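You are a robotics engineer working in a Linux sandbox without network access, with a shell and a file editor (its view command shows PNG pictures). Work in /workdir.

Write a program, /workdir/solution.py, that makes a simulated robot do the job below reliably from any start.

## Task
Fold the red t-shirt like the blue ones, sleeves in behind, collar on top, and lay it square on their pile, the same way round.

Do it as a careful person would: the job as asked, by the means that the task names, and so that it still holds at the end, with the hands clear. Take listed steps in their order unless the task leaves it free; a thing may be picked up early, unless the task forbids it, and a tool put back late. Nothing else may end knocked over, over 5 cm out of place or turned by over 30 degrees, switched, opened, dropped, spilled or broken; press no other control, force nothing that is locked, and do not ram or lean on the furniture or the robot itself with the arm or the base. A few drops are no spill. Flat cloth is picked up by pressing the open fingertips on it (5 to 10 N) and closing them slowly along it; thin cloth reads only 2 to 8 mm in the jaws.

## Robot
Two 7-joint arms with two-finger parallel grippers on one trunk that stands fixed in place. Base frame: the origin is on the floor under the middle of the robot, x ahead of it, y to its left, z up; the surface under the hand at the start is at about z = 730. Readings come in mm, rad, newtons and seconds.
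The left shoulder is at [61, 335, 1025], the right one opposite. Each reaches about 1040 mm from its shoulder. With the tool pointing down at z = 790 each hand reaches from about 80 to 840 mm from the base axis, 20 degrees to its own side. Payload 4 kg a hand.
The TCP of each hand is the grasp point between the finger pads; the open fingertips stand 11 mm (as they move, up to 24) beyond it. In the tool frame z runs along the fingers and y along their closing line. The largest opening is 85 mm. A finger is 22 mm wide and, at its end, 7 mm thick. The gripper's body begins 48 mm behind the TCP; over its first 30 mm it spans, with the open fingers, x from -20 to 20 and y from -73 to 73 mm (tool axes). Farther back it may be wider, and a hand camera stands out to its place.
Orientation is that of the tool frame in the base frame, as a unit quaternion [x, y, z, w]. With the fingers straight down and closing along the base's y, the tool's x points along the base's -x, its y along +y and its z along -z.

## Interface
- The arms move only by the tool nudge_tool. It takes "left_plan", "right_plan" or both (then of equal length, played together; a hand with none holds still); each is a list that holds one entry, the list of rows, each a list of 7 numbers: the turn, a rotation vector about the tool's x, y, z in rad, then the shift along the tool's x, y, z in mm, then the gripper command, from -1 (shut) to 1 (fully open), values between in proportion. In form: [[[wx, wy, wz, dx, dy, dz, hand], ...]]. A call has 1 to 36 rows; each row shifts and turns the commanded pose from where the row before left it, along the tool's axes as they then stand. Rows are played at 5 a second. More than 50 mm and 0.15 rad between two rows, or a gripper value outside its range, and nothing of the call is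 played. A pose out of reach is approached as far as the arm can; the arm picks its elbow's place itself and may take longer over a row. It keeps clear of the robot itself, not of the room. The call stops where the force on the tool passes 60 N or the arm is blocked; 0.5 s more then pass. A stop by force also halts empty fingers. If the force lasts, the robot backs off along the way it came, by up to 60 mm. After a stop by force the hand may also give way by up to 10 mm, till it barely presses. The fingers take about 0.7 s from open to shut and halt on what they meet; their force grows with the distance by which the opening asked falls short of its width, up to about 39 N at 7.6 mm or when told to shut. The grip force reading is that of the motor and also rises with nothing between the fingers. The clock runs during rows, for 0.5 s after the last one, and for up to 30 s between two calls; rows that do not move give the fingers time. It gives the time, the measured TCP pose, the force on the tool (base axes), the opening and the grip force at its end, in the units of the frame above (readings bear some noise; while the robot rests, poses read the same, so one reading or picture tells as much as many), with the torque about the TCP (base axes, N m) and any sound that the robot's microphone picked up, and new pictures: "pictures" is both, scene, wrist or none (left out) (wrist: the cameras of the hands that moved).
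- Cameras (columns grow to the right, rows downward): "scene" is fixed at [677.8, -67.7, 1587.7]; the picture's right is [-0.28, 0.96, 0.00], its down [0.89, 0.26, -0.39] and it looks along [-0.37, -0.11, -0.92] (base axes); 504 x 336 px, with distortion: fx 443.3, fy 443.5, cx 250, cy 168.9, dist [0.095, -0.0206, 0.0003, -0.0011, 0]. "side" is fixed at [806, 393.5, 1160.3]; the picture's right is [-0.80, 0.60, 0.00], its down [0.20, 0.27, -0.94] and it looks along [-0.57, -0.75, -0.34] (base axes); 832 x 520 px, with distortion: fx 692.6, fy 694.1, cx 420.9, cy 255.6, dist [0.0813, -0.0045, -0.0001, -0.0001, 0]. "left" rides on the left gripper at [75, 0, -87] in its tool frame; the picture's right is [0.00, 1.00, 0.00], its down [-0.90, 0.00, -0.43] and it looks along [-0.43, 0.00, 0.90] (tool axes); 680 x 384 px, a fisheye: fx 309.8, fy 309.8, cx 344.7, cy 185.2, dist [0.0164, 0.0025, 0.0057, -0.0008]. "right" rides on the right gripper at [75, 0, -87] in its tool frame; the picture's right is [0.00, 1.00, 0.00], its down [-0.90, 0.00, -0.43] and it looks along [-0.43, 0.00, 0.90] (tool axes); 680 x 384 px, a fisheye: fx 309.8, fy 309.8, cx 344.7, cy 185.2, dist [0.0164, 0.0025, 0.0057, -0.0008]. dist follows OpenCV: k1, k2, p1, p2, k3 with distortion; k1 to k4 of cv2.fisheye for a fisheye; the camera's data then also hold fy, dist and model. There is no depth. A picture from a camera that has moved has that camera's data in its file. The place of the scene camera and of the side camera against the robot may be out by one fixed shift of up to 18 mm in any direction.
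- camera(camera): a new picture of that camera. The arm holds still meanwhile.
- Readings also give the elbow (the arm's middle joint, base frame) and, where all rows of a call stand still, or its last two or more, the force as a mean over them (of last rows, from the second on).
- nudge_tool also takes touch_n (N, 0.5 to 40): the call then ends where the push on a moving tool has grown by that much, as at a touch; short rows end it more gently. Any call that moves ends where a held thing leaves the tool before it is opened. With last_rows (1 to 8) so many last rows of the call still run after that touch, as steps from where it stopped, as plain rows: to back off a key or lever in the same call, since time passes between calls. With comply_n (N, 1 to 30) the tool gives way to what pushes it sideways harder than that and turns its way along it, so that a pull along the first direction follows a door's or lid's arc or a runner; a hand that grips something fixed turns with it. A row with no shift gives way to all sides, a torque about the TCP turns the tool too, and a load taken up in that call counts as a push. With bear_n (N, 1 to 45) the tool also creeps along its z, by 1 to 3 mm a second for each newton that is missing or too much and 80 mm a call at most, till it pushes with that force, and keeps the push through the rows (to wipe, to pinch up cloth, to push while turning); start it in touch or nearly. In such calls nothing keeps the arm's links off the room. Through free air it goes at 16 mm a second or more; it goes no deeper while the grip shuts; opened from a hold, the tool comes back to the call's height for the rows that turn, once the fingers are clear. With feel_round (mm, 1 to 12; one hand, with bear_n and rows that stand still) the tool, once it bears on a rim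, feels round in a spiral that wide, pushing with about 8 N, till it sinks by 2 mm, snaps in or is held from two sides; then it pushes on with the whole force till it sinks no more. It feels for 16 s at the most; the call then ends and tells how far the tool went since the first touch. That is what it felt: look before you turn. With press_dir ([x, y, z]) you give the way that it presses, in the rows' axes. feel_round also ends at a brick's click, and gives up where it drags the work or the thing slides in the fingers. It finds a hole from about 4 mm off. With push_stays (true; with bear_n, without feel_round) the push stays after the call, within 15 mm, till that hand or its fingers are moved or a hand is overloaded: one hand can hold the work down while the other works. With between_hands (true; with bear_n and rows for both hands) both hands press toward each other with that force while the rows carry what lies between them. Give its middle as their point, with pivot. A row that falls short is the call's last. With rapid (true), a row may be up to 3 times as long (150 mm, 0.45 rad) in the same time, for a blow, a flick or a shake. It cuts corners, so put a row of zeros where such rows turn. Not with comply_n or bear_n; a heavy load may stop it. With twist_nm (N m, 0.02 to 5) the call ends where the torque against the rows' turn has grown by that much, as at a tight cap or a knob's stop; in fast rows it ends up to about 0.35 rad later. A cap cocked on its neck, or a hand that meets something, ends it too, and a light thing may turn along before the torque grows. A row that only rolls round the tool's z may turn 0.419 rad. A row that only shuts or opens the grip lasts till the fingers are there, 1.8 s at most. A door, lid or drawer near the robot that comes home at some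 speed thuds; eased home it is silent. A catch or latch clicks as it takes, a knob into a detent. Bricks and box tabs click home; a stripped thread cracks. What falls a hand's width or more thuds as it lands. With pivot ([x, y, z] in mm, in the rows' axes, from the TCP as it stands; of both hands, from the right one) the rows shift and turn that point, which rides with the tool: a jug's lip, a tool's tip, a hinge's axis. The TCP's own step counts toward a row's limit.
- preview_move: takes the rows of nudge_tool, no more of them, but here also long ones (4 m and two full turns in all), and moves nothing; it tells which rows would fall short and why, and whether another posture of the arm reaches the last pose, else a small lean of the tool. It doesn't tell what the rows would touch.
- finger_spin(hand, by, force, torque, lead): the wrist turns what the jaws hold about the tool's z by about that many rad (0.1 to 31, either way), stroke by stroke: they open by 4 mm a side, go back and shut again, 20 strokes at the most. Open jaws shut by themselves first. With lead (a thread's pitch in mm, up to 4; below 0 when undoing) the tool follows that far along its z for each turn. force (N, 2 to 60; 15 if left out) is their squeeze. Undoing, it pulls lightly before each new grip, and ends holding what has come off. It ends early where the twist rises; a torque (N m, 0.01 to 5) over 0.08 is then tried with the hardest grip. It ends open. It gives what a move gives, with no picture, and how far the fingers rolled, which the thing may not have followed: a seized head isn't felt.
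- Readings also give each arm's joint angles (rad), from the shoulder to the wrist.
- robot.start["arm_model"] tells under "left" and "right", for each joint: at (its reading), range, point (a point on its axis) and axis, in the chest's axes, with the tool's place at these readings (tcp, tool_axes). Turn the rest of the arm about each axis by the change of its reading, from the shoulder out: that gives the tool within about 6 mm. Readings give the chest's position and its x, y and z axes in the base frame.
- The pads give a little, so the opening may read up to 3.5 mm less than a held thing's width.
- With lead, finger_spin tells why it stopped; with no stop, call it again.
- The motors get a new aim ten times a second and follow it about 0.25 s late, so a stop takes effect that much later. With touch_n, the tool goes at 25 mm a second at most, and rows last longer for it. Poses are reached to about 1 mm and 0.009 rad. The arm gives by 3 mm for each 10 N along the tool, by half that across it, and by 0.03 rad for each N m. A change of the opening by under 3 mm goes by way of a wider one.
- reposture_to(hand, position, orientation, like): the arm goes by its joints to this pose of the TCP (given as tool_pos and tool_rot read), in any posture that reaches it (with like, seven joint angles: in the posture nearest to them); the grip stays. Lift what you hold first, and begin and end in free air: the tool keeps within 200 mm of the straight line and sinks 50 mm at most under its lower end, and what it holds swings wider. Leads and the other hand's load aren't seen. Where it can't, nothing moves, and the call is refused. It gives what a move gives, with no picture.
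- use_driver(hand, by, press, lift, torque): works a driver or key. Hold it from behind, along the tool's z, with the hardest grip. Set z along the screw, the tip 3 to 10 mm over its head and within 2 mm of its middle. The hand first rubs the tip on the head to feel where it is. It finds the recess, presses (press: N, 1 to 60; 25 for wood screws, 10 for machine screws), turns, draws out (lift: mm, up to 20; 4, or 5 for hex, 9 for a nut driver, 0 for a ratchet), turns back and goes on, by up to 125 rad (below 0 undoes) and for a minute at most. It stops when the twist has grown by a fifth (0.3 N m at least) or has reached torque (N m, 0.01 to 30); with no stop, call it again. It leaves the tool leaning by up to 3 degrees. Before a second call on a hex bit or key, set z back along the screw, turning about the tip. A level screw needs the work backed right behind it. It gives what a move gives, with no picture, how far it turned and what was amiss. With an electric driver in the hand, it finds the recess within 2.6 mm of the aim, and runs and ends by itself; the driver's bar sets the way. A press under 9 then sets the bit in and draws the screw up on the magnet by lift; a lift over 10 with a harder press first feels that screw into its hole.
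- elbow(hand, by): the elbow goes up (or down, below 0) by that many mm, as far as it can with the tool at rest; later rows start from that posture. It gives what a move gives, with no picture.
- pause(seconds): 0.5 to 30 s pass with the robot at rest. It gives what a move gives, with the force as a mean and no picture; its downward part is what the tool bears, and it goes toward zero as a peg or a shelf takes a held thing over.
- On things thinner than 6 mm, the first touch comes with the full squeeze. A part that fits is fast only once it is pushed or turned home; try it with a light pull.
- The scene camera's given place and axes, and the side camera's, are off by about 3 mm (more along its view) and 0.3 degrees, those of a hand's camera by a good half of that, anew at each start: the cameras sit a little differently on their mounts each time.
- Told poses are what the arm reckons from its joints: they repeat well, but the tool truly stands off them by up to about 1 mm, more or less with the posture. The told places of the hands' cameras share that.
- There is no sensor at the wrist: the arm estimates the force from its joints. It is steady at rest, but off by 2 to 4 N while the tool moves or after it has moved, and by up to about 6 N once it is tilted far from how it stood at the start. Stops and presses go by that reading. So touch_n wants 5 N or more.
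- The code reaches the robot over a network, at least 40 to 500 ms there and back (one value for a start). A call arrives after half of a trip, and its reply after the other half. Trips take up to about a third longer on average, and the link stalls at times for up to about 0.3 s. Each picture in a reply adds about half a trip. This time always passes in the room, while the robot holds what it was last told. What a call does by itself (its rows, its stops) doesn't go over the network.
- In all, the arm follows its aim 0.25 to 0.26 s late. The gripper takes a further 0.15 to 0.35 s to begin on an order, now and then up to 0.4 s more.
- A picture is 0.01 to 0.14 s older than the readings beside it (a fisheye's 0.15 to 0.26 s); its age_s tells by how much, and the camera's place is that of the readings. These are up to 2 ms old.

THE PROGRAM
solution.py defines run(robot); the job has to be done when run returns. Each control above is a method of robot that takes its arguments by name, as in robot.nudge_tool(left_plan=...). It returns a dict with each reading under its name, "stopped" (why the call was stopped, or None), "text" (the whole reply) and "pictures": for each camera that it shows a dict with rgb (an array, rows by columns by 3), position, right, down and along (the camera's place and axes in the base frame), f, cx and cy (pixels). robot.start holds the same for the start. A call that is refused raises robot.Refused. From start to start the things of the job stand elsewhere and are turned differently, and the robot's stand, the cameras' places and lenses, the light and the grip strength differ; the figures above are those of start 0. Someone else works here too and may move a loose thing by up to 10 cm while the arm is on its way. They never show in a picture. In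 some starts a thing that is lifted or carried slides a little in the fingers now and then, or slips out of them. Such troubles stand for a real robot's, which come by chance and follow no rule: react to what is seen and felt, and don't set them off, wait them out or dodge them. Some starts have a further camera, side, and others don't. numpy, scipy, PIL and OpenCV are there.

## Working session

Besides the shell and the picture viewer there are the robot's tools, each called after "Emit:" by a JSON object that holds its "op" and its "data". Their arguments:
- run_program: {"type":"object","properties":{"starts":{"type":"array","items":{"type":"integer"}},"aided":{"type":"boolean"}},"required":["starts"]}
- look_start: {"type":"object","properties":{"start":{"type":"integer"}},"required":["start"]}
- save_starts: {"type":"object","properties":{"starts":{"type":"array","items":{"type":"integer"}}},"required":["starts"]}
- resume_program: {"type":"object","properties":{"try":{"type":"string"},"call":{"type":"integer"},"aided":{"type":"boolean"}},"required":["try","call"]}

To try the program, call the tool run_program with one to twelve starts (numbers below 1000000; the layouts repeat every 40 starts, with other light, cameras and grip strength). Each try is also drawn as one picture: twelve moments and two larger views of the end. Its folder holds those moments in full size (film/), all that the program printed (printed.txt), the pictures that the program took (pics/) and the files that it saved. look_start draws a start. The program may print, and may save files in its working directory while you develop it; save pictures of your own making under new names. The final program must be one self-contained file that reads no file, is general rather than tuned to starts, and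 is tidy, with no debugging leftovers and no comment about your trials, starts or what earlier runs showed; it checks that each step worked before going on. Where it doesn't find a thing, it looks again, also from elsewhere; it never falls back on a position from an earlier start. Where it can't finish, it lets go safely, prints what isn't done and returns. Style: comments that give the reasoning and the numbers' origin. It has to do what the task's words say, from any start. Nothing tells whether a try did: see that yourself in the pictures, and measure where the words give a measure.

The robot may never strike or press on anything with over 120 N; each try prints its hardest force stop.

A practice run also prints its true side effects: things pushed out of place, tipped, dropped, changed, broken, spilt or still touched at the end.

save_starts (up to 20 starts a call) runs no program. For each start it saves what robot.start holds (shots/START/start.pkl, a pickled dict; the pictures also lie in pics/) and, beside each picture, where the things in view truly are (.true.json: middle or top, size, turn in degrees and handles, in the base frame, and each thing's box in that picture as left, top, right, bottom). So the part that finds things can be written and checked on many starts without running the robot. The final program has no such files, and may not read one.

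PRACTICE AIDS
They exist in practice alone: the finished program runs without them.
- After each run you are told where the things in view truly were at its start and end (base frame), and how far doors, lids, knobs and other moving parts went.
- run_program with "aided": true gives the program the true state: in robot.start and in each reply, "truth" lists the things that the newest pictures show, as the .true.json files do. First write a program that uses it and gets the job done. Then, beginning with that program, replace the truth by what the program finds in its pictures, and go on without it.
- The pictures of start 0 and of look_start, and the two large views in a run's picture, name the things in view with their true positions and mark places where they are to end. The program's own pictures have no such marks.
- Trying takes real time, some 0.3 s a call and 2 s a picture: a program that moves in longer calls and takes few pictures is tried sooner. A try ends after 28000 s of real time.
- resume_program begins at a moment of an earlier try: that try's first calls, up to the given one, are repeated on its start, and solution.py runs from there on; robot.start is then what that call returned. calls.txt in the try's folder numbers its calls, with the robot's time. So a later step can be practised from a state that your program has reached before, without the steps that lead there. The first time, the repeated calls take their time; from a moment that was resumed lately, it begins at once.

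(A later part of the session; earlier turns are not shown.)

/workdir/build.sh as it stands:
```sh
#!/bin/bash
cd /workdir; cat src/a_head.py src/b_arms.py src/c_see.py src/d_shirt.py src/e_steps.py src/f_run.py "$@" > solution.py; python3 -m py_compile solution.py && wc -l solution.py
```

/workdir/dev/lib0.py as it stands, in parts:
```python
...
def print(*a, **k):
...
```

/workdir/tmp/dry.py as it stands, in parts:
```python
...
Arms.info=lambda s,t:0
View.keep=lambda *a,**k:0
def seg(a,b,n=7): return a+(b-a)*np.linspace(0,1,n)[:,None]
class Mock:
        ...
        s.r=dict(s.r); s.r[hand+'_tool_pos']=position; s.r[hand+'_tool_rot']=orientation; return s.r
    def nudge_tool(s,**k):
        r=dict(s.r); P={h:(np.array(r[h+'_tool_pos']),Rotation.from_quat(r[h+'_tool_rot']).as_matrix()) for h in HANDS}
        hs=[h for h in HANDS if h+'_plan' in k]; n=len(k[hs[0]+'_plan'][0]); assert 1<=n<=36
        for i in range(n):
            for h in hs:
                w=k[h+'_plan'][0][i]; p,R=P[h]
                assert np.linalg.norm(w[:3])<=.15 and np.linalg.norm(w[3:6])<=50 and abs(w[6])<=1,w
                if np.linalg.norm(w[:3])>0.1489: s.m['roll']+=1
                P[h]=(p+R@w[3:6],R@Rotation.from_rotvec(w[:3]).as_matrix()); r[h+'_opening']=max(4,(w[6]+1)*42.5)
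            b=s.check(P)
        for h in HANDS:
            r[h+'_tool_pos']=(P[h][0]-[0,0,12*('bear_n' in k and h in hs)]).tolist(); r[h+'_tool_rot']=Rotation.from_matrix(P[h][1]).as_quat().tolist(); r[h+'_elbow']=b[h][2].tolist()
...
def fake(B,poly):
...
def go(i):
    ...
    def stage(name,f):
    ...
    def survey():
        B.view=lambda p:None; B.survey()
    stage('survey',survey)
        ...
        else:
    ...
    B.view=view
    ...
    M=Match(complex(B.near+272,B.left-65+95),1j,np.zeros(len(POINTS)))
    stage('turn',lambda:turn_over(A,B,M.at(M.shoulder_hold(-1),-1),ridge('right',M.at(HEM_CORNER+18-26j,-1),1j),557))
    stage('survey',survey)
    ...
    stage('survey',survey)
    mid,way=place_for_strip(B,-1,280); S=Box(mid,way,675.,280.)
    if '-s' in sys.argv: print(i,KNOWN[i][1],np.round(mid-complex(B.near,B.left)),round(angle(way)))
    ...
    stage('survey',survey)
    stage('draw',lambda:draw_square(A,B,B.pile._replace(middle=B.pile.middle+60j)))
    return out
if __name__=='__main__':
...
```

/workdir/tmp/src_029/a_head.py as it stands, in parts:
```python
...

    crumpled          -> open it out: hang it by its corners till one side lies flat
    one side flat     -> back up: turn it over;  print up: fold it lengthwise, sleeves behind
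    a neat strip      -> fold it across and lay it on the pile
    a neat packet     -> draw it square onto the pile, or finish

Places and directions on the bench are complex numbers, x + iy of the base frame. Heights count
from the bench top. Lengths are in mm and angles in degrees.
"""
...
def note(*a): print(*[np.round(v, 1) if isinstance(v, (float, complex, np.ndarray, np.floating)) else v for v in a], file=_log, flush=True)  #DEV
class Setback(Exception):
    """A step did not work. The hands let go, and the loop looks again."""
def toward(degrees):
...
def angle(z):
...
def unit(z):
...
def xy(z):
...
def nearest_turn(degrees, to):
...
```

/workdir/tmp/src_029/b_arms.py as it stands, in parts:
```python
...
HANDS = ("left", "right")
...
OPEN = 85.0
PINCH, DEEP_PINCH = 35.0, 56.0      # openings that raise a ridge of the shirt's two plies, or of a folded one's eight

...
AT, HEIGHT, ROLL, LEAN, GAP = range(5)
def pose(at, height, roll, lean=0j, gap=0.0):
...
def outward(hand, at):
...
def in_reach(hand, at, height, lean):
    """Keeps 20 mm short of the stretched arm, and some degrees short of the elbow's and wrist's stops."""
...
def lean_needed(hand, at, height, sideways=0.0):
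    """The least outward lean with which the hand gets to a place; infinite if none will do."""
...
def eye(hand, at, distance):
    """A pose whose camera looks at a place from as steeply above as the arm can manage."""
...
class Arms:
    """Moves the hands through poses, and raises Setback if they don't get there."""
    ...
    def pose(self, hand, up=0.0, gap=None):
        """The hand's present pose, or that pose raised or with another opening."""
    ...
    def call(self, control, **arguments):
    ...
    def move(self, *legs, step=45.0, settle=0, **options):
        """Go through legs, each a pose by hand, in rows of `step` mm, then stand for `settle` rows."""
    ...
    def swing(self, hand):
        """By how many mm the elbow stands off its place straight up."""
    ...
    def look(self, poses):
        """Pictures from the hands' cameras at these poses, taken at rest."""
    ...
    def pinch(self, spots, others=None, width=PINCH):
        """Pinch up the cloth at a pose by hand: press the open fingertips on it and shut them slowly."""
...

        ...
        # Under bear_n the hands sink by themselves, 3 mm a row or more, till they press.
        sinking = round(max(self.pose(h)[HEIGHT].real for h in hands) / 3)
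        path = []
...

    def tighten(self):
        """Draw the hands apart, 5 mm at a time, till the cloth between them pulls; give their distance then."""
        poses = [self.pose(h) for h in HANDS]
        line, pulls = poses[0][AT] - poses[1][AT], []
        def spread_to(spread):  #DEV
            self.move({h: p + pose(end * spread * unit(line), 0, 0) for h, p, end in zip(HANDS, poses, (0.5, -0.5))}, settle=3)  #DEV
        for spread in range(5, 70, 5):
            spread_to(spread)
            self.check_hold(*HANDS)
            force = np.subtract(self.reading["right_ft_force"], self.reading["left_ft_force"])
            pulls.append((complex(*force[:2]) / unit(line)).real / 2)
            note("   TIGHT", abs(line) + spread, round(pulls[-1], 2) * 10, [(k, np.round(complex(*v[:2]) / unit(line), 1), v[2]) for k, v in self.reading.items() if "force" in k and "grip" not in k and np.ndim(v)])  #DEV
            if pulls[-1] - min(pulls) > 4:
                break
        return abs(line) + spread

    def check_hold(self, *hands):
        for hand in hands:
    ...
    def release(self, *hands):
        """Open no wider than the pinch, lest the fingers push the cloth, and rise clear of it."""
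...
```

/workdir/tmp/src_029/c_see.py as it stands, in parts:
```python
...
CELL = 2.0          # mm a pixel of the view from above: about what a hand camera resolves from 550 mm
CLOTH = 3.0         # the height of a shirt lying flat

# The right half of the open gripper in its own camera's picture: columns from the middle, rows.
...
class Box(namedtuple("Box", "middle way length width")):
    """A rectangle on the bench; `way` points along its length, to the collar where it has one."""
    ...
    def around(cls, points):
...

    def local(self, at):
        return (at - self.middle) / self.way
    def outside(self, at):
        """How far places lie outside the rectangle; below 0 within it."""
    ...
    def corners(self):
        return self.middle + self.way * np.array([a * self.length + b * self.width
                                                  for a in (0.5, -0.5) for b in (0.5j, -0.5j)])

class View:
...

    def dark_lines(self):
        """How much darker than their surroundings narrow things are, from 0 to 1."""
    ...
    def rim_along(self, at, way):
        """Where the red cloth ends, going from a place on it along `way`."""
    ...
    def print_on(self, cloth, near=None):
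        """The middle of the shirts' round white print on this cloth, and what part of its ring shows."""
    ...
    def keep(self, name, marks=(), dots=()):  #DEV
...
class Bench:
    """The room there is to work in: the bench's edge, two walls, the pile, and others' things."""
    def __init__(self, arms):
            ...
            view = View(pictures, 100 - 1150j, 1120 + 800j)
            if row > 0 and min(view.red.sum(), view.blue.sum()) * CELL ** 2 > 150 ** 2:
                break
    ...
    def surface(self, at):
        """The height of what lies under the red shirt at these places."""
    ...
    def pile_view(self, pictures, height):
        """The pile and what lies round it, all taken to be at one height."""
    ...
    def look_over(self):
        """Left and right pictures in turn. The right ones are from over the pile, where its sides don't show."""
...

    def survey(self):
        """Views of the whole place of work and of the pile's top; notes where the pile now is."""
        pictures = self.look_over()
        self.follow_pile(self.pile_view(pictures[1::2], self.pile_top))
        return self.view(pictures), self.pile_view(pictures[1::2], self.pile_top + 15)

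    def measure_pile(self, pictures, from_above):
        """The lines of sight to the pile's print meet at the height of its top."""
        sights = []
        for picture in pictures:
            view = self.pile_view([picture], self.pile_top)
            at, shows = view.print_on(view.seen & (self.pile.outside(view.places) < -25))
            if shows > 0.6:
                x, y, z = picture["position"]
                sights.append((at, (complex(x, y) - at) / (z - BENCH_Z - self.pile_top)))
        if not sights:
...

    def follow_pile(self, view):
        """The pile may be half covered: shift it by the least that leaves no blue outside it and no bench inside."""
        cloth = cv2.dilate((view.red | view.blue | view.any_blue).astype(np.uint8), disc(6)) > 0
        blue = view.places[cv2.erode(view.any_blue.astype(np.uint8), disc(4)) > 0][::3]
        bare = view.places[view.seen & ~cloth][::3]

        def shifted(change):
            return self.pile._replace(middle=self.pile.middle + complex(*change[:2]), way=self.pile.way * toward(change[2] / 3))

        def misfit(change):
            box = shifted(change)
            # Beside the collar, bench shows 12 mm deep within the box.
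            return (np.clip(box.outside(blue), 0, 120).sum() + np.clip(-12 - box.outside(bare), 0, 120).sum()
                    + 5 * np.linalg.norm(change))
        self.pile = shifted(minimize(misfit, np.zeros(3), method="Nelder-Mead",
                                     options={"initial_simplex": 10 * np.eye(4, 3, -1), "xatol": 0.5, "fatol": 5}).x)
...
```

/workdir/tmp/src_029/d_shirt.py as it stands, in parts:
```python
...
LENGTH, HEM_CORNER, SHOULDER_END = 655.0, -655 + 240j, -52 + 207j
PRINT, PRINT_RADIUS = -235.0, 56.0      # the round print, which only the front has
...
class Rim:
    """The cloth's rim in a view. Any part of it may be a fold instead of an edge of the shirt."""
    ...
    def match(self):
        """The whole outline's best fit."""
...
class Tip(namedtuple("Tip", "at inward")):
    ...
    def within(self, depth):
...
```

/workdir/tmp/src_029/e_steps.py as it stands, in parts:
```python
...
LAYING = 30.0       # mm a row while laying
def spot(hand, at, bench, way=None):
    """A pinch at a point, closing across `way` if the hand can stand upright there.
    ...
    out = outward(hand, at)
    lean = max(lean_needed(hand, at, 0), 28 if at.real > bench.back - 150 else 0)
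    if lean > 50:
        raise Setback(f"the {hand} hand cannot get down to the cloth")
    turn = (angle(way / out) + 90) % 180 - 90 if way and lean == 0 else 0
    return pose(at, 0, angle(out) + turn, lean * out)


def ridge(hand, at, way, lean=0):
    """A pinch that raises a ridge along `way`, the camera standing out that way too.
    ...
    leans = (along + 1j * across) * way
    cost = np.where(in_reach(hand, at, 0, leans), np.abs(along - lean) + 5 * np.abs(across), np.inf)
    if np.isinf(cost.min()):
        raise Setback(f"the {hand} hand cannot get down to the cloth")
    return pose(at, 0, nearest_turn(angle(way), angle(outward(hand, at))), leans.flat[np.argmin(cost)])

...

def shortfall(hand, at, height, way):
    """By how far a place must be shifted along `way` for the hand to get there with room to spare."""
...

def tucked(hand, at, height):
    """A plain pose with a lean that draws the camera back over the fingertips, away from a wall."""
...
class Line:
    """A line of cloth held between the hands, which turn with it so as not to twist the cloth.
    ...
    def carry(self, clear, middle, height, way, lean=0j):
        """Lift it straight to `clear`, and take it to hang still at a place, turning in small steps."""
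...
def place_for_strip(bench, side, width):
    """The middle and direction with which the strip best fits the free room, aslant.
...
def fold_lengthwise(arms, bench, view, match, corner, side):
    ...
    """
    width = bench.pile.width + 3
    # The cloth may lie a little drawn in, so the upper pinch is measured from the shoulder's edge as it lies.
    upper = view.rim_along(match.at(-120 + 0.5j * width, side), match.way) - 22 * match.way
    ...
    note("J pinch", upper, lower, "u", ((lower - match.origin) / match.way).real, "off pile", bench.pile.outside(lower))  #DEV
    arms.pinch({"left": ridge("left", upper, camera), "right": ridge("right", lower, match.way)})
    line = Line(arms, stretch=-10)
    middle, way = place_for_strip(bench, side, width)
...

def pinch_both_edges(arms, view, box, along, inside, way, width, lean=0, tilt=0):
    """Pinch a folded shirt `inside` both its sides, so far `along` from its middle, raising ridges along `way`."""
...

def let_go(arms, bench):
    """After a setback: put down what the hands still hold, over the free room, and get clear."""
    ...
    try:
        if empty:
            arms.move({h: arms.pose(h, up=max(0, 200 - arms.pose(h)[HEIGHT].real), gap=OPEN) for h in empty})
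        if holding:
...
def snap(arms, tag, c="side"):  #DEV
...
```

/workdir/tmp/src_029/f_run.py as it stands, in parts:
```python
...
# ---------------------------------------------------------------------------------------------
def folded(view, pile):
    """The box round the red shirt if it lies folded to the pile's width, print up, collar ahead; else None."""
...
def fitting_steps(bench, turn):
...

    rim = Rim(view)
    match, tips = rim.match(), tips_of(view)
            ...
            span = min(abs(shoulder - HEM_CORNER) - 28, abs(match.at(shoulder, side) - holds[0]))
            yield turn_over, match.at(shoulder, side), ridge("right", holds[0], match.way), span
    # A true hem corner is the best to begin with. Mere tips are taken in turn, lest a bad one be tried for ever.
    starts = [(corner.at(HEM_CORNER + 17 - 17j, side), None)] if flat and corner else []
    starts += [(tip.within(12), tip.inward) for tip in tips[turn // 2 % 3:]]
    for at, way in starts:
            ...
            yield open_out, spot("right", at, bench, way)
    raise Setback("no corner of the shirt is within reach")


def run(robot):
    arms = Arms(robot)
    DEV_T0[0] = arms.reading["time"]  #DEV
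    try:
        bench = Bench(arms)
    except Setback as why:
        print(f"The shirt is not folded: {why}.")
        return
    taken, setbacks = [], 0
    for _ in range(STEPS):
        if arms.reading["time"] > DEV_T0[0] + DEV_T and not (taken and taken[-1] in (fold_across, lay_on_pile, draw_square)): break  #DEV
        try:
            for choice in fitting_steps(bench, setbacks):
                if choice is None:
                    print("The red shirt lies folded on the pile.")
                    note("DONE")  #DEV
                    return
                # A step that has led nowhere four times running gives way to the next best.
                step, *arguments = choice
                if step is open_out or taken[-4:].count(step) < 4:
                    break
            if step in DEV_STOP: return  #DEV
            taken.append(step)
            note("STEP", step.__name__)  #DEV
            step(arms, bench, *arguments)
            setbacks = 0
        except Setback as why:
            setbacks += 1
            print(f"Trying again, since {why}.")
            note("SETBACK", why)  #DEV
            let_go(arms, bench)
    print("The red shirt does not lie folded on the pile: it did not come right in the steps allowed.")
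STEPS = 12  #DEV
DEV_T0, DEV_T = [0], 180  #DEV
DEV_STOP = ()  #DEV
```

```bash
cd /workdir && grep -h -B1 -A1 "elbow \(up\|down\)" runs/00[2-9]*/printed.txt runs/01[01]*/printed.txt runs/00[2-9]*/log.txt runs/01[01]*/log.txt 2>/dev/null | cut -c1-220 | head -20; python3 tmp/lg.py 15 81 85 89 101 102
```

```text
F end 83.0 l sw=42 q=[43, 59, -49, 67, 45, 46, -1] p=[327, -342, 871] r sw=24 q=[28, 26, 54, 105, -3, 51, -67] p=[456, -505, 956]
elbow down 87.1 l sw=43 q=[9, 39, -68, 87, 33, 54, 12] p=[376, -142, 1020] r sw=44 q=[48, 32, 78, 78, -14, 85, -64] p=[506, -406, 1106]
   > right hand out of reach, approached as far as the arm can: row 1
elbow up 89.8 l sw=43 q=[9, 39, -68, 87, 33, 54, 12] p=[376, -142, 1020] r sw=9 q=[19, 19, 23, 77, 13, 85, -89] p=[506, -406, 1106]
   > left hand out of reach, approached as far as the arm can: row 1
elbow up 92.5 l sw=8 q=[37, 24, -15, 88, -12, 49, 47] p=[376, -143, 1020] r sw=9 q=[19, 19, 23, 77, 13, 85, -89] p=[506, -406, 1106]
home 101.1 l sw=0 q=[1, 7, 2, 90, 0, 73, 1] p=[476, 335, 1102] r sw=0 q=[3, 7, 4, 90, -1, 73, 1] p=[476, -336, 1102]
--
F end 81.8 l sw=37 q=[45, 57, -43, 68, 39, 43, 2] p=[328, -342, 870] r sw=18 q=[9, 23, 48, 130, -1, 23, -55] p=[331, -578, 871]
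elbow down 85.6 l sw=36 q=[12, 35, -61, 87, 26, 51, 18] p=[379, -142, 1021] r sw=30 q=[63, 21, 93, 111, -3, 60, -61] p=[381, -478, 1021]
   > right hand out of reach, approached as far as the arm can: row 1
elbow up 87.4 l sw=36 q=[12, 35, -61, 87, 26, 51, 18] p=[378, -142, 1021] r sw=12 q=[53, 8, 70, 111, 13, 61, -80] p=[381, -479, 1021]
   > left hand out of reach, approached as far as the arm can: row 1
elbow up 89.4 l sw=13 q=[30, 25, -26, 88, -4, 47, 41] p=[378, -142, 1021] r sw=12 q=[53, 8, 70, 111, 13, 61, -80] p=[381, -478, 1021]
home 97.8 l sw=0 q=[3, 7, 4, 90, -1, 74, 2] p=[477, 335, 1102] r sw=0 q=[1, 7, 2, 90, 0, 73, 1] p=[476, -335, 1102]
015_start81 
   #8 [s54.5 w166 sd-1 c0 shy f0] open_out ['85.3', '6.9'] diag(span644 s96.5 w124 sd1 off107 y) 
      box (517.7-251.8j) -0.0 380.0 250.0 fills 82.2 print (-130-43j) 0.7 
   #36 [s118.8 w87 sd-1 c0 shy f100] turn_over ['3.2', '6.0'] !#40 the right hand holds no cloth 
   #45 [s52.3 w-43 sd1 c0 shy f0] open_out ['85.3', '6.4'] diag(span542 s76.4 w92 sd1 off205 y)
015_start85 
   #8 [s50.3 w158 sd-1 c0 shy f0] open_out ['85.2', '5.3'] diag(span519 s113.9 w135 sd1 off196 y) !#21 a move was stopped: stopped in row 5 (left hand): th 
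   #26 [s69.2 w128 sd1 c0 shy f12] open_out ['84.9', '3.1'] diag(span564 s79.8 w-155 sd1 off608 y) 
   #45 [s64.1 w42 sd1 c0 shy f0] open_out ['85.2', '4.3'] diag(span586 s67.9 w114 sd1 off251 y)
015_start89 
   #8 [s56.0 w-178 sd-1 c0 shy f0] open_out ['85.2', '4.0'] diag(span651 s89.9 w124 sd1 off118 y) 
   #33 [s77.4 w88 sd-1 c0 shy f80] turn_over ['4.0', '2.0'] 
      box (552.2-195.7j) -0.0 404.0 254.0 fills 86.4 print (-552.2+195.7j) 0.0 
   #53 [s94.7 w93 sd-1 c100 shy f0] open_out ['85.2', '3.2'] diag(span660 s73.6 w122 sd1 off76 y)
015_start101 
   #8 [s53.1 w171 sd-1 c0 shy f0] open_out ['85.2', '4.1'] diag(span587 s66.2 w-102 sd-1 off682 y) 
      box (653-112.2j) -0.0 376.0 164.0 fills 84.8 print (-653+112.2j) 0.0 
   #27 [s58.3 w-130 sd1 c0 shy f0] open_out ['85.2', '6.0'] diag(span563 s90.7 w-113 sd1 off651 N) 
   #46 [s73.1 w-119 sd-1 c0 shy f0] open_out ['85.2', '7.7'] diag(span599 s106.7 w140 sd1 off194 y)
015_start102 
   #8 [s50.3 w152 sd-1 c0 shy f0] open_out ['85.1', '5.5'] diag(span617 s58.5 w-102 sd-1 off698 y) 
   #26 [s69.2 w-142 sd1 c0 shy f0] open_out ['85.1', '1.5'] !#29 a move was stopped: stopped in row 23 (right hand):  
   #32 [s59.8 w88 sd-1 c0 shy f0] open_out ['85.1', '5.9'] diag(span537 s87.8 w148 sd1 off252 y)
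```

```bash
cd /workdir && python3 - <<'E'
import re
def sub(f,a,b):
    s=open(f).read(); assert s.count(a)==1,(f,a,s.count(a)); open(f,'w').write(s.replace(a,b))
def between(f,a,b,new):
    s=open(f).read(); i=s.index(a); j=s.index(b,i); open(f,'w').write(s[:i]+new+s[j:])

# ---- head
between('src/a_head.py','    crumpled   ','Places and','''    crumpled          -> open it out: hang it by its corners till one side lies flat
    one side flat     -> back up: turn it over;  print up: fold it lengthwise, sleeves behind
    a neat strip      -> fold it across, hem behind
    a neat packet     -> lay it on the pile
    on the pile       -> lay the end that is most off anew, or finish

''')
# ---- arms
f='src/b_arms.py'
sub(f,'''PINCH, DEEP_PINCH = 35.0, 56.0      # openings that raise a ridge of the shirt's two plies, or of a folded one's eight''',
'''PINCH, DEEP_PINCH = 35.0, 54.0      # openings that raise a ridge of the shirt's two plies, or of a folded one's eight''')
sub(f,'''sinking = round(max(self.pose(h)[HEIGHT].real for h in hands) / 3)''','''sinking = round(max((self.pose(h) - spots[h])[HEIGHT].real for h in hands) / 3)''')
between(f,'    def tighten(self):','    def check_hold','''    def tighten(self):
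        """Draw the hands apart, 8 mm at a time, till the cloth between them pulls; give their distance then."""
        poses = [self.pose(h) for h in HANDS]
        line, pulls = poses[0][AT] - poses[1][AT], []
        for spread in range(8, 100, 8):
            self.move({h: p + pose(end * spread * unit(line), 0, 0) for h, p, end in zip(HANDS, poses, (0.5, -0.5))}, settle=3)
            self.check_hold(*HANDS)
            force = np.subtract(self.reading["right_ft_force"], self.reading["left_ft_force"])
            pulls.append((complex(*force[:2]) / unit(line)).real / 2)
            note("   TIGHT", abs(line) + spread, round(pulls[-1], 2) * 10)  #DEV
            # The readings are offset by some newtons, but alike in all steps; they scatter by about one.
            if pulls[-1] - min(pulls) > 2.8:
                break
        return abs(line) + spread

''')
# ---- see
f='src/c_see.py'
sub(f,'''    def local(self, at):''','''    def facing(self, way):
        """The same rectangle, described from that one of its four directions which is nearest to `way`."""
        quarters = round(angle(way / self.way) / 90)
        sizes = (self.width, self.length) if quarters % 2 else (self.length, self.width)
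        return Box(self.middle, self.way * 1j ** quarters, *sizes)

    def at(self, own):
        return self.middle + self.way * own

    def local(self, at):''')
sub(f,'''        return self.middle + self.way * np.array([a * self.length + b * self.width
                                                  for a in (0.5, -0.5) for b in (0.5j, -0.5j)])''',
'''        return self.at(np.array([a * self.length + b * self.width for a in (0.5, -0.5) for b in (0.5j, -0.5j)]))''')
sub(f,'''    def dark_lines(self):''','''    def shows_shirt(self):
        """Even balled up, the shirt covers more than a square of 150 mm."""
        return self.red.sum() * CELL ** 2 > 150 ** 2

    def dark_lines(self):''')
sub(f,'''            if row > 0 and min(view.red.sum(), view.blue.sum()) * CELL ** 2 > 150 ** 2:''','''            if row > 0 and view.shows_shirt() and view.blue.sum() * CELL ** 2 > 200 ** 2:''')
between(f,'    def survey(self):','    def measure_pile','''    def survey(self):
        """Views of the whole place of work and of the pile's top; notes where the pile now is."""
        pictures = self.look_over()
        self.follow_pile(self.pile_view(pictures[1::2], self.pile_top))
        top = self.pile_view(pictures[1::2], self.pile_top + FOLDED)
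        # If the shirt doesn't show, look again from other places: by the bench's edge, and farther to the left.
        for x in (self.near, self.near + 450):
            view = self.view(pictures)
            if view.shows_shirt():
                return view, top
            pictures += self.arms.look({"left": eye("left", complex(x, self.left), 560),
                                        "right": eye("right", complex(max(x, 400), self.left - 520), 560)})
        return self.view(pictures), top

''')
sub(f,'''CLOTH = 3.0         # the height of a shirt lying flat''','''CLOTH = 3.0         # the height of a shirt lying flat
FOLDED = 20.0       # and that of a folded one's outline''')
between(f,'    def follow_pile(self, view):','        cloth = cv2.dilate((view.red','''    def follow_pile(self, view):
        """Note where the pile lies; if it is half covered, shift it by the least that leaves no blue outside and no bench inside."""
        if view.blue.sum() * CELL ** 2 > 0.8 * self.pile.length * self.pile.width:
            box = Box.around(view.places[view.blue]).facing(self.pile.way)
            if max(abs(box.length - self.pile.length), abs(box.width - self.pile.width)) < 10:
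                self.pile = self.pile._replace(middle=box.middle, way=box.way)
                note("pile", self.pile.middle, angle(self.pile.way), "direct")  #DEV
                return
''')
between(f,'            # Beside the collar, bench shows','        self.pile = shifted(minimize','''            # Beside the collar, bench shows 35 mm deep within the box, and a little at its round corners.
            body = box._replace(middle=box.at(-15), length=box.length - 30)
            return (np.clip(box.outside(blue), 0, 120).sum() + np.clip(-8 - body.outside(bare), 0, 120).sum()
                    + 5 * np.linalg.norm(change))
''')
# ---- steps
f='src/e_steps.py'
sub(f,'''    lean = max(lean_needed(hand, at, 0), 28 if at.real > bench.back - 150 else 0)''','''    lean = max(lean_needed(hand, at, bench.surface(at)), 28 if at.real > bench.back - 150 else 0)''')
sub(f,'''    turn = (angle(way / out) + 90) % 180 - 90 if way and lean == 0 else 0
    return pose(at, 0, angle(out) + turn, lean * out)''','''    # The camera stands out 110 mm at most: by the side wall it is not turned.
    turn = (angle(way / out) + 90) % 180 - 90 if way and lean == 0 and at.imag > bench.right + 190 else 0
    return pose(at, bench.surface(at), angle(out) + turn, lean * out)''')
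sub(f,'def ridge(hand, at, way, lean=0):','def ridge(hand, at, bench, way, lean=0):')
sub(f,'in_reach(hand, at, 0, leans)','in_reach(hand, at, bench.surface(at), leans)')
sub(f,'return pose(at, 0, nearest_turn(','return pose(at, bench.surface(at), nearest_turn(')
between(f,'def shortfall(','def tucked','''def shortfall(hand, at, height, way, most_lean=125):
    """By how far a place must be shifted along `way` for the hand to get there with room to spare."""
    return next((shift for shift in range(0, 600, 10)
                 if lean_needed(hand, at + shift * way + 25 * outward(hand, at), height) <= most_lean), 600)


def leaning(hand, p, lean):
    """A pose with as much of this lean as the arm can manage: near its shoulder the wrist cannot draw back far."""
    leans = lean * np.linspace(1, 0, 9)
    return pose(p[AT], p[HEIGHT], p[ROLL], leans[np.argmax(in_reach(hand, p[AT], p[HEIGHT].real, leans))])


''')
sub(f,'''    width = bench.pile.width + 3
''','''    width = bench.pile.width - 10       # round folds and the later steps make it some 25 mm wider
''')
sub(f,'''{"left": ridge("left", upper, camera), "right": ridge("right", lower, match.way)})
    line = Line(arms, stretch=-10)''','''{"left": ridge("left", upper, bench, camera), "right": ridge("right", lower, bench, match.way)})
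    line = Line(arms, stretch=10)''')
between(f,'def pinch_both_edges','def let_go','''def pinch_both_edges(arms, bench, view, box, behind, inside, way, lean=0, tilt=0):
    """Pinch a folded shirt so far `behind` its collar and `inside` both its sides, raising ridges along `way`."""
    own, along = box.local(view.places[view.red]), box.length / 2 - behind
    across = own.imag[np.abs(own.real - along) < 15]
    arms.pinch({hand: ridge(hand, box.at(complex(along, edge - side * inside)), bench, way, lean)
                + pose(0, 0, 0, -1j * side * tilt * box.way)
                for hand, edge, side in zip(HANDS, (across.max(), across.min()), (1, -1))}, width=DEEP_PINCH)
    return Line(arms)


def fold_across(arms, bench, view, strip):
    """Pinch the strip up where its cross fold belongs, draw the hem end in, and roll it under."""
    # The round fold and the laying on the pile take up about 24 mm of the length.
    line = pinch_both_edges(arms, bench, view, strip, bench.pile.length + 24, 46, -1j * strip.way)
    # At this height 130 mm of the collar end still lie on the bench, which keeps the side folds shut.
    path = [(10, 40), (215, 250), (230, 250), (-40, 230), (-220, 35), (-235, 15)]
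    arms.move(*(line.at(line.middle + strip.way * along, height) for along, height in path), step=LAYING)
    arms.check_hold(*HANDS)
    arms.release(*HANDS)


def lay_on_pile(arms, bench, view, packet):
    """Carry the folded shirt by both its edges, with all their layers, and lay it on the pile, fold first."""
    pile, top = bench.pile, bench.pile_top
    # The hem end lies beneath from 140 mm behind the collar. Fingers that pinch tilted inward and
    # carry upright arch the cloth between them, and the arch holds the collar up.
    line = pinch_both_edges(arms, bench, view, packet, 162, 21, packet.way, lean=-10, tilt=13)
    way, own = pile.way * line.way / packet.way, packet.local(line.middle)
    rear = packet.length / 2 + own.real
    # The fold is drawn along by about 15 mm as it lands. Where the left hand cannot reach, all is laid short.
    end = pile.at(complex(rear - pile.length / 2 - 15, own.imag))
    short = 1j * pile.way * shortfall("left", end + way * line.span / 2, top + 25, 1j * pile.way, most_lean=66)
    line.carry(top + rear + 35, end + short - pile.way * (rear - 10), top + rear + 35, way)
    snap(arms, "hang")  #DEV
    # The hands lean ahead to keep the collar from being swept under; the right one a little
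    # to the right, since its elbow would else swing toward the wall.
    ahead = {"left": pile.way, "right": toward(max(angle(outward("right", end - way * line.span / 2)) - 6, -20))}
    legs = [{h: leaning(h, p, lean * ahead[h]) for h, p in line.at(end + short - pile.way * back, top + height, way).items()}
            for back, height, lean in ((rear - 10, rear - 10, 0), (50, 95, 24), (0, 62, 31), (0, 25, 27))]
    arms.move(*legs[:-1], {**legs[-1], "step": 15}, step=LAYING)
    arms.check_hold(*HANDS)
    if short:
        arms.release("left")
        arms.move({"right": arms.pose("right") - pose(short, 0, 0)}, step=15)
        arms.check_hold("right")
    arms.release(*(h for h in HANDS if arms.holds(h)))
    snap(arms, "laid")  #DEV


def lay_end_anew(arms, bench, view, end):
    """Peel the collar end (1) or the fold end (-1) off the pile by its corners, and lay it flat in its place."""
    pile, top, way = bench.pile, bench.pile_top, end * bench.pile.way
    own = pile.local(view.places[view.red])
    across = own.imag[end * own.real > np.max(end * own.real) - 110]
    middle = (across.max() + across.min()) / 2
    # The holds are beside the collar, 106 mm from the middle line. There the shoulders' edge lies
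    # 21 mm behind the collar's tips, and the fold 5 mm before the pile's end.
    inside, behind = (23, 21) if end > 0 else (30, 5)
    holds, goals = {}, {}
    for hand, side in zip(HANDS, (106j, -106j)):
        holds[hand] = view.rim_along(pile.at(1j * middle + side), way) - inside * way
        goals[hand] = pile.at(side) + way * (pile.length / 2 + BLUR - behind - inside)
    note("MEND", end, [pile.local(v) for v in holds.values()], [pile.local(v) for v in goals.values()])  #DEV

    def lay(corners, peel):
        """`corners` tells by hand which corner it takes; they are drawn back by `peel` before they are laid."""
        spots = {h: (ridge(h, holds[c], bench, pile.way) if lean_needed(h, holds[c], top) < 8 else spot(h, holds[c], bench))
                 for h, c in corners.items()}
        arms.pinch(spots, width=PINCH + 5)
        # The fingers slide a little as they shut, and take the cloth along.
        held = {h: arms.pose(h) + pose(goals[c] - holds[c], 0, 0) for h, c in corners.items()}

        def at(back, height):
            return {h: pose(p[AT] - back * way, top + height, p[ROLL], p[LEAN]) for h, p in held.items()}
        arms.move({h: arms.pose(h, up=45) for h in corners}, at(peel, peel + 50), at(14, 55), {**at(0, 18), "step": 14}, step=LAYING)
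        arms.check_hold(*corners)
        arms.release(*corners)
    if max(lean_needed("left", at, top) for at in (holds["left"], goals["left"])) <= 50:
        lay({"left": "left", "right": "right"}, 134)
    else:
        # The right hand takes both corners in turn: first the one that pulls the cloth, rather than pushes it.
        for corner in HANDS[::1 if middle < 0 else -1]:
            lay({"right": corner}, 70)
    snap(arms, "relaid")  #DEV


''')
sub(f,'''    try:
        if empty:''','''    try:
        # An arm may have been stopped by its elbow meeting the wall, so that goes up first.
        for hand in HANDS:
            if arms.swing(hand) > 45:
                arms.call("elbow", hand=hand, by=200)
        if empty:''')
# ---- shirt
f='src/d_shirt.py'
open(f,'a').write('''

class Folded:
    """The measures of the red shirt, taken as lying folded with its collar about toward `way`."""

    def __init__(self, view, way):
        cloth = view.places[view.red]
        self.box = box = Box.around(cloth).facing(way)
        mark, self.print_shows = view.print_on(view.red)
        # A pleat or a tucked-in collar shortens the way from the collar to the print.
        self.print_off = box.local(mark) - (box.length / 2 + PRINT)
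        # What sticks out pushes a side of the box away from the cloth's edge. The shoulders slope, and don't count.
        own = box.local(cloth)
        rows = [own.imag[np.abs(own.real - x) < 3] for x in np.linspace(15 - box.length / 2, box.length / 2 - 65, 21)]
        columns = [own.real[np.abs(own.imag - y) < 3] for y in np.linspace(-0.4, 0.4, 21) * box.width]
        gaps = ([box.width / 2 - row.max(initial=0) for row in rows], [box.width / 2 + row.min(initial=0) for row in rows],
                [box.length / 2 + column.min(initial=0) for column in columns])
        self.sticks_out = np.median(gaps, axis=1).max()
        note("SEE box", box.middle, angle(box.way), box.length, box.width, "sticks", np.median(gaps, axis=1), "print off", self.print_off, self.print_shows * 100)  #DEV

    def neat(self, width):
        """Whether it is of about this width, with straight sides and with the print in its place on top."""
        return (self.print_shows > 0.7 and abs(self.print_off.real) < 30 and abs(self.print_off.imag) < 22
                and abs(self.box.width - width) < 24 and self.sticks_out < 18)

    def off_ends(self, outline):
        """How far the corners at the collar end, and those at the fold end, lie off an outline's."""
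        return np.abs(xy((self.box.corners() - outline.corners()) / outline.way)).reshape(2, 4).max(axis=1)

    def misfit(self, outline):
        """The worst error, as a part of what is allowed: 25 mm in size and place, and 15 mm sticking out."""
        sizes = abs(self.box.length - outline.length), abs(self.box.width - outline.width)
        return max(*self.off_ends(outline) / 25, *np.divide(sizes, 25), self.sticks_out / 15,
                   abs(self.print_off.real) / 36, abs(self.print_off.imag) / 25, (1 - self.print_shows) / 0.25)
''')
sub('src/c_see.py','''FOLDED = 20.0 ''','''BLUR = 6.0          # red cloth shows so much farther out than blue cloth of the same size
FOLDED = 20.0 ''')
sub('src/c_see.py','''# and that of a folded one's outline''','''# the height of a folded shirt's outline''')
f='src/f_run.py'
between(f,'def folded(view, pile):','    rim = Rim(view)','''STEPS = 30          # looks in all: a fold takes five to ten
MENDS = 4           # times that an end is laid anew on the pile before the shirt is folded anew


def fitting_steps(bench, taken, setbacks):
    """Look, and give the steps that fit what is seen, the best first, each with its arguments; None when done."""
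    view, top = bench.survey()
    if not view.shows_shirt():
        raise Setback("the red shirt was not seen")
    outline = bench.pile._replace(length=bench.pile.length + 2 * BLUR, width=bench.pile.width + 2 * BLUR)
    if top.shows_shirt() and outline.outside(view.places[view.red].mean()) < 0:
        laid = Folded(top, outline.way)
        mends = next(k for k, step in enumerate([*taken[::-1], None]) if step is not lay_end_anew)
        top.keep("onpile", [*outline.corners()], laid.box.corners())  #DEV
        note("PACKET misfit", laid.misfit(outline) * 100, (laid.box.corners() - outline.corners()) / outline.way, "mends", mends)  #DEV
        # The aim is well within what is allowed; with each mend less of a margin will do.
        if laid.misfit(outline) < 0.7 + 0.3 * mends / MENDS:
            yield None
        if mends < MENDS and laid.print_shows > 0.5 and abs(laid.box.width - outline.width) < 60 and laid.box.length < outline.length + 60:
            collar, fold = laid.off_ends(outline)
            yield lay_end_anew, top, 1 if collar > fold or laid.print_off.real > 25 else -1
    else:
        # The steps leave the collar between the pile's direction and 60 degrees to the left.
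        shirt = Folded(view, toward(28))
        if shirt.neat(outline.width):
            view.keep("box", [], shirt.box.corners())  #DEV
            if shirt.box.length > LENGTH - 40:
                yield fold_across, view, shirt.box
            elif -30 < shirt.box.length - outline.length < 45:
                yield lay_on_pile, view, shirt.box

''')
sub(f,'ridge("right", holds[0], match.way)','ridge("right", holds[0], bench, match.way)')
between(f,'    starts += [(tip.within(12)','    raise Setback("no corner','''    starts += [(tip.within(depth), tip.inward) for depth in (12, 60) for tip in tips[setbacks // 2 % 3:]]
    for at, way in starts:
        clear = at.real > bench.near + 20 and at.imag > bench.right + 100 and abs(bench.pile.outside(at)) > 30
        if clear and lean_needed("right", at, 0) < 45:
            yield open_out, spot("right", at, bench, way)
''')
s=open(f).read(); i=s.index('def run(robot):')
open(f,'w').write(s[:i]+'''def run(robot):
    arms, bench, taken, setbacks = Arms(robot), None, [], 0
    DEV_T0[0] = arms.reading["time"]  #DEV
    for left in range(STEPS, 0, -1):
        try:
            bench = bench or Bench(arms)
            for choice in fitting_steps(bench, taken, setbacks):
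                if choice is None:
                    print("The red shirt lies folded on the pile.")
                    note("DONE")  #DEV
                    return
                # A step that has led nowhere four times running gives way to the next best.
                step, *arguments = choice
                if step is open_out or taken[-4:].count(step) < 4:
                    break
            # To begin anew with too few steps left would only leave the shirt in a worse state.
            if left < (6 if step is open_out else 2):
                break
            if step in DEV_STOP: return  #DEV
            if arms.reading["time"] > DEV_T0[0] + DEV_T and step in (open_out, turn_over): return  #DEV
            if step is open_out and taken[-1:] in ([lay_on_pile], [lay_end_anew]) and not DEV_REDO: return  #DEV
            taken.append(step)
            note("STEP", step.__name__)  #DEV
            step(arms, bench, *arguments)
            setbacks = 0
        except Setback as why:
            setbacks += 1
            print(f"Trying again, since {why}.")
            note("SETBACK", why)  #DEV
            let_go(arms, bench)
    print("The red shirt does not lie neatly folded on the pile: it did not come right in the steps allowed.")
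DEV_T0, DEV_T, DEV_REDO = [0], 230, False  #DEV
DEV_STOP = ()  #DEV
''')
# dry run
f='tmp/dry.py'
between(f,"    stage('draw'","    return out","""    P=Box(S.at(S.length/2-388-235+188),way,376.,290.)
    stage('lay',lambda:lay_on_pile(A,B,fake(B,P.corners()[[0,1,3,2]]),P))
    for end in (1,-1):
        stage('survey',survey)
        Q=Box(B.pile.at(-10+12j),B.pile.way,345.,300.)
        stage('mend%d'%end,lambda:lay_end_anew(A,B,fake(B,Q.corners()[[0,1,3,2]]),end))
    stage('survey',survey)
""")
sub(f,"ridge('right',M.at(HEM_CORNER+18-26j,-1),1j)","ridge('right',M.at(HEM_CORNER+18-26j,-1),B,1j)")
sub(f,"B.view=lambda p:None; B.survey()","B.look_over()")
sub(f,"View.keep=lambda *a,**k:0","View.keep=lambda *a,**k:0\nDEV_SNAP=False")
sub(f,"    def nudge_tool(s,**k):","    def elbow(s,**k): return s.r\n    def nudge_tool(s,**k):")
sub(f,"place_for_strip(B,-1,280)","place_for_strip(B,-1,267)")
E
./build.sh && time python3 tmp/dry.py
```

```text
1222 solution.py
0 [381, 320] lay  {'arm': 93, 'wall': 20, 'key': 167, 'table': 66, 'far': 715, 't': 19, 'roll': 0, 'lean': 36, 'front': 361}
1 [381, 320] mend1  {'arm': 135, 'wall': 19, 'key': 266, 'table': 55, 'far': 714, 't': 15, 'roll': 0, 'lean': 50, 'front': 547}
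1 [381, 320] survey  {'arm': 177, 'wall': 19, 'key': 298, 'table': 215, 'far': 707, 't': 7, 'roll': 0, 'lean': 48, 'front': 243}
3 [381, 420] lay  {'arm': 80, 'wall': -12, 'key': 167, 'table': 66, 'far': 714, 't': 19, 'roll': 0, 'lean': 31, 'front': 349}
3 [381, 420] survey  {'arm': 122, 'wall': 13, 'key': 316, 'table': 203, 'far': 709, 't': 7, 'roll': 0, 'lean': 27, 'front': 208}
3 [381, 420] mend1  {'arm': 104, 'wall': 17, 'key': 305, 'table': 73, 'far': 715, 't': 14, 'roll': 0, 'lean': 32, 'front': 516}
3 [381, 420] mend-1  {'arm': 62, 'wall': 8, 'key': 316, 'table': 82, 'far': 714, 't': 15, 'roll': 0, 'lean': 18, 'front': 364}
3 [381, 420] survey  {'arm': 109, 'wall': 8, 'key': 316, 'table': 215, 'far': 709, 't': 7, 'roll': 0, 'lean': 19, 'front': 208}
5 [381, 520] lay  {'arm': 87, 'wall': -20, 'key': 167, 'table': 66, 'far': 715, 't': 19, 'roll': 0, 'lean': 31, 'front': 324}
5 [381, 520] survey  {'arm': 128, 'wall': -2, 'key': 348, 'table': 205, 'far': 690, 't': 7, 'roll': 0, 'lean': 27, 'front': 218}
5 [381, 520] mend1  {'arm': 95, 'wall': 5, 'key': 346, 'table': 78, 'far': 714, 't': 14, 'roll': 0, 'lean': 24, 'front': 506}
5 [381, 520] survey  {'arm': 138, 'wall': 10, 'key': 348, 'table': 215, 'far': 690, 't': 7, 'roll': 0, 'lean': 24, 'front': 218}
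5 [381, 520] mend-1  {'arm': 62, 'wall': 0, 'key': 348, 'table': 82, 'far': 713, 't': 15, 'roll': 0, 'lean': 18, 'front': 346}
5 [381, 520] survey  {'arm': 102, 'wall': 0, 'key': 348, 'table': 215, 'far': 690, 't': 7, 'roll': 0, 'lean': 19, 'front': 218}
6 [331, 70] cross  {'arm': 7, 'wall': 120, 'key': 223, 'table': 79, 'far': 715, 't': 18, 'roll': 0, 'lean': 25, 'front': 359}
6 [331, 70] survey  {'arm': 25, 'wall': 193, 'key': 332, 'table': 212, 'far': 698, 't': 6, 'roll': 0, 'lean': 28, 'front': 309}
7 [331, 470] J  {'arm': 196, 'wall': 19, 'key': 171, 'table': 61, 'far': 714, 't': 28, 'roll': 0, 'lean': 36, 'front': 277}
7 [331, 470] lay  {'arm': 78, 'wall': -3, 'key': 167, 'table': 66, 'far': 688, 't': 19, 'roll': 0, 'lean': 31, 'front': 286}
7 [331, 470] mend-1  {'arm': 62, 'wall': 20, 'key': 293, 'table': 82, 'far': 711, 't': 15, 'roll': 0, 'lean': 18, 'front': 338}
7 [331, 470] survey  {'arm': 104, 'wall': 20, 'key': 293, 'table': 215, 'far': 655, 't': 7, 'roll': 0, 'lean': 19, 'front': 191}
11 [381, 520] lay  {'arm': 85, 'wall': -11, 'key': 167, 'table': 66, 'far': 715, 't': 20, 'roll': 0, 'lean': 31, 'front': 273}
11 [381, 520] mend-1  {'arm': 62, 'wall': 11, 'key': 348, 'table': 82, 'far': 696, 't': 15, 'roll': 0, 'lean': 18, 'front': 293}
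11 [381, 520] survey  {'arm': 102, 'wall': 11, 'key': 348, 'table': 215, 'far': 687, 't': 7, 'roll': 0, 'lean': 19, 'front': 162}
15 [331, 470] J  {'arm': 196, 'wall': 19, 'key': 171, 'table': 68, 'far': 714, 't': 28, 'roll': 0, 'lean': 36, 'front': 277}
17 [381, 220] lay  {'arm': 80, 'wall': -11, 'key': 167, 'table': 63, 'far': 715, 't': 20, 'roll': 0, 'lean': 55, 'front': 438}
17 [381, 220] survey  {'arm': 113, 'wall': 7, 'key': 313, 'table': 204, 'far': 704, 't': 6, 'roll': 0, 'lean': 50, 'front': 284}
17 [381, 220] mend1  {'arm': 302, 'wall': 11, 'key': 321, 'table': 82, 'far': 714, 't': 25, 'roll': 0, 'lean': 26, 'front': 560}
17 [381, 220] mend-1  {'arm': 99, 'wall': 7, 'key': 296, 'table': 82, 'far': 714, 't': 15, 'roll': 0, 'lean': 48, 'front': 478}
17 [381, 220] survey  {'arm': 115, 'wall': 7, 'key': 319, 'table': 215, 'far': 704, 't': 6, 'roll': 0, 'lean': 34, 'front': 284}
18 [331, 470] J  {'arm': 196, 'wall': 19, 'key': 171, 'table': 44, 'far': 714, 't': 28, 'roll': 0, 'lean': 36, 'front': 277}
18 [331, 470] lay  {'arm': 88, 'wall': -19, 'key': 167, 'table': 66, 'far': 684, 't': 20, 'roll': 0, 'lean': 31, 'front': 224}
18 [331, 470] survey  {'arm': 127, 'wall': -3, 'key': 293, 'table': 207, 'far': 662, 't': 7, 'roll': 0, 'lean': 26, 'front': 82}
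18 [331, 470] mend1  {'arm': 76, 'wall': 3, 'key': 293, 'table': 81, 'far': 714, 't': 15, 'roll': 0, 'lean': 18, 'front': 384}
18 [331, 470] survey  {'arm': 122, 'wall': 5, 'key': 293, 'table': 215, 'far': 678, 't': 7, 'roll': 0, 'lean': 19, 'front': 82}
18 [331, 470] mend-1  {'arm': 62, 'wall': 1, 'key': 293, 'table': 82, 'far': 705, 't': 15, 'roll': 0, 'lean': 18, 'front': 263}
18 [331, 470] survey  {'arm': 103, 'wall': 1, 'key': 293, 'table': 215, 'far': 662, 't': 7, 'roll': 0, 'lean': 19, 'front': 82}
19 [381, 20] lay  {'arm': 48, 'wall': 9, 'key': 171, 'table': 35, 'far': 714, 't': 23, 'roll': 0, 'lean': 69, 'front': 475}
19 [381, 20] survey  {'arm': 91, 'wall': 9, 'key': 323, 'table': 183, 'far': 707, 't': 8, 'roll': 0, 'lean': 65, 'front': 390}
19 [381, 20] mend-1  {'arm': 380, 'wall': 18, 'key': 395, 'table': 82, 'far': 700, 't': 25, 'roll': 0, 'lean': 34, 'front': 422}
20 [331, 170] lay  {'arm': -2, 'wall': 25, 'key': 167, 'table': 66, 'far': 715, 't': 20, 'roll': 0, 'lean': 48, 'front': 369}
20 [331, 170] mend-1  {'arm': 23, 'wall': 44, 'key': 275, 'table': 82, 'far': 715, 't': 15, 'roll': 0, 'lean': 38, 'front': 406}
21 [381, 420] lay  {'arm': 78, 'wall': 0, 'key': 167, 'table': 66, 'far': 710, 't': 19, 'roll': 0, 'lean': 31, 'front': 315}
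22 [431, 470] lay  {'arm': 81, 'wall': -16, 'key': 167, 'table': 66, 'far': 712, 't': 20, 'roll': 0, 'lean': 31, 'front': 364}
22 [431, 470] survey  {'arm': 121, 'wall': 12, 'key': 369, 'table': 203, 'far': 702, 't': 6, 'roll': 0, 'lean': 27, 'front': 238}
22 [431, 470] mend1  {'arm': 102, 'wall': 16, 'key': 354, 'table': 74, 'far': 715, 't': 14, 'roll': 0, 'lean': 30, 'front': 537}
22 [431, 470] mend-1  {'arm': 62, 'wall': 5, 'key': 369, 'table': 82, 'far': 715, 't': 15, 'roll': 0, 'lean': 20, 'front': 382}
22 [431, 470] survey  {'arm': 103, 'wall': 5, 'key': 369, 'table': 215, 'far': 702, 't': 6, 'roll': 0, 'lean': 22, 'front': 238}
23 [331, 470] J  {'arm': 196, 'wall': 19, 'key': 171, 'table': 61, 'far': 714, 't': 28, 'roll': 0, 'lean': 36, 'front': 277}
23 [331, 470] lay  {'arm': 70, 'wall': -16, 'key': 167, 'table': 66, 'far': 684, 't': 20, 'roll': 0, 'lean': 31, 'front': 246}
23 [331, 470] mend-1  {'arm': 62, 'wall': 7, 'key': 293, 'table': 82, 'far': 704, 't': 15, 'roll': 0, 'lean': 18, 'front': 262}
23 [331, 470] survey  {'arm': 103, 'wall': 7, 'key': 293, 'table': 215, 'far': 657, 't': 7, 'roll': 0, 'lean': 19, 'front': 104}
25 [331, 420] lay  {'arm': 78, 'wall': 11, 'key': 167, 'table': 66, 'far': 685, 't': 20, 'roll': 0, 'lean': 31, 'front': 228}
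25 [331, 420] survey  {'arm': 127, 'wall': 19, 'key': 278, 'table': 208, 'far': 668, 't': 7, 'roll': 0, 'lean': 26, 'front': 79}
28 [331, 320] lay  {'arm': 49, 'wall': -3, 'key': 167, 'table': 66, 'far': 714, 't': 20, 'roll': 0, 'lean': 34, 'front': 313}
28 [331, 320] survey  {'arm': 87, 'wall': 15, 'key': 268, 'table': 204, 'far': 701, 't': 7, 'roll': 0, 'lean': 31, 'front': 143}
28 [331, 320] mend1  {'arm': 106, 'wall': 19, 'key': 255, 'table': 72, 'far': 714, 't': 15, 'roll': 0, 'lean': 34, 'front': 442}
28 [331, 320] mend-1  {'arm': 3, 'wall': 16, 'key': 268, 'table': 82, 'far': 715, 't': 15, 'roll': 0, 'lean': 24, 'front': 333}
28 [331, 320] survey  {'arm': 30, 'wall': 16, 'key': 268, 'table': 215, 'far': 701, 't': 7, 'roll': 0, 'lean': 19, 'front': 143}
29 [431, 470] lay  {'arm': 85, 'wall': -13, 'key': 167, 'table': 66, 'far': 712, 't': 20, 'roll': 0, 'lean': 31, 'front': 308}
29 [431, 470] survey  {'arm': 126, 'wall': 5, 'key': 369, 'table': 204, 'far': 703, 't': 6, 'roll': 0, 'lean': 27, 'front': 185}
29 [431, 470] mend1  {'arm': 96, 'wall': 9, 'key': 360, 'table': 77, 'far': 714, 't': 15, 'roll': 0, 'lean': 26, 'front': 481}
29 [431, 470] survey  {'arm': 143, 'wall': 11, 'key': 369, 'table': 215, 'far': 703, 't': 7, 'roll': 0, 'lean': 25, 'front': 185}
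29 [431, 470] mend-1  {'arm': 62, 'wall': 6, 'key': 369, 'table': 82, 'far': 714, 't': 15, 'roll': 0, 'lean': 20, 'front': 326}
29 [431, 470] survey  {'arm': 102, 'wall': 6, 'key': 369, 'table': 215, 'far': 703, 't': 6, 'roll': 0, 'lean': 22, 'front': 185}
35 [431, 470] lay  {'arm': 78, 'wall': -10, 'key': 167, 'table': 66, 'far': 711, 't': 20, 'roll': 0, 'lean': 31, 'front': 330}
35 [431, 470] mend-1  {'arm': 62, 'wall': 12, 'key': 369, 'table': 82, 'far': 713, 't': 15, 'roll': 0, 'lean': 20, 'front': 347}
35 [431, 470] survey  {'arm': 103, 'wall': 12, 'key': 369, 'table': 215, 'far': 700, 't': 6, 'roll': 0, 'lean': 22, 'front': 200}
36 [331, 420] lay  {'arm': 69, 'wall': -12, 'key': 167, 'table': 66, 'far': 714, 't': 19, 'roll': 0, 'lean': 31, 'front': 302}
36 [331, 420] mend-1  {'arm': 62, 'wall': 11, 'key': 278, 'table': 82, 'far': 714, 't': 15, 'roll': 0, 'lean': 18, 'front': 326}
36 [331, 420] survey  {'arm': 104, 'wall': 11, 'key': 278, 'table': 215, 'far': 676, 't': 7, 'roll': 0, 'lean': 19, 'front': 157}
39 [381, 270] lay  {'arm': 54, 'wall': -13, 'key': 167, 'table': 66, 'far': 715, 't': 20, 'roll': 0, 'lean': 41, 'front': 391}
39 [381, 270] mend-1  {'arm': 75, 'wall': 9, 'key': 304, 'table': 82, 'far': 713, 't': 15, 'roll': 0, 'lean': 32, 'front': 416}
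39 [381, 270] survey  {'arm': 97, 'wall': 9, 'key': 312, 'table': 215, 'far': 684, 't': 6, 'roll': 0, 'lean': 25, 'front': 211}
[ 6. 67.  5. 29.  5. 14.  5. 28.  7. 18.  6. 20.  6. 15.  7. 15.  6.]
real	0m42.586s
user	0m42.287s
sys	0m0.267s
```

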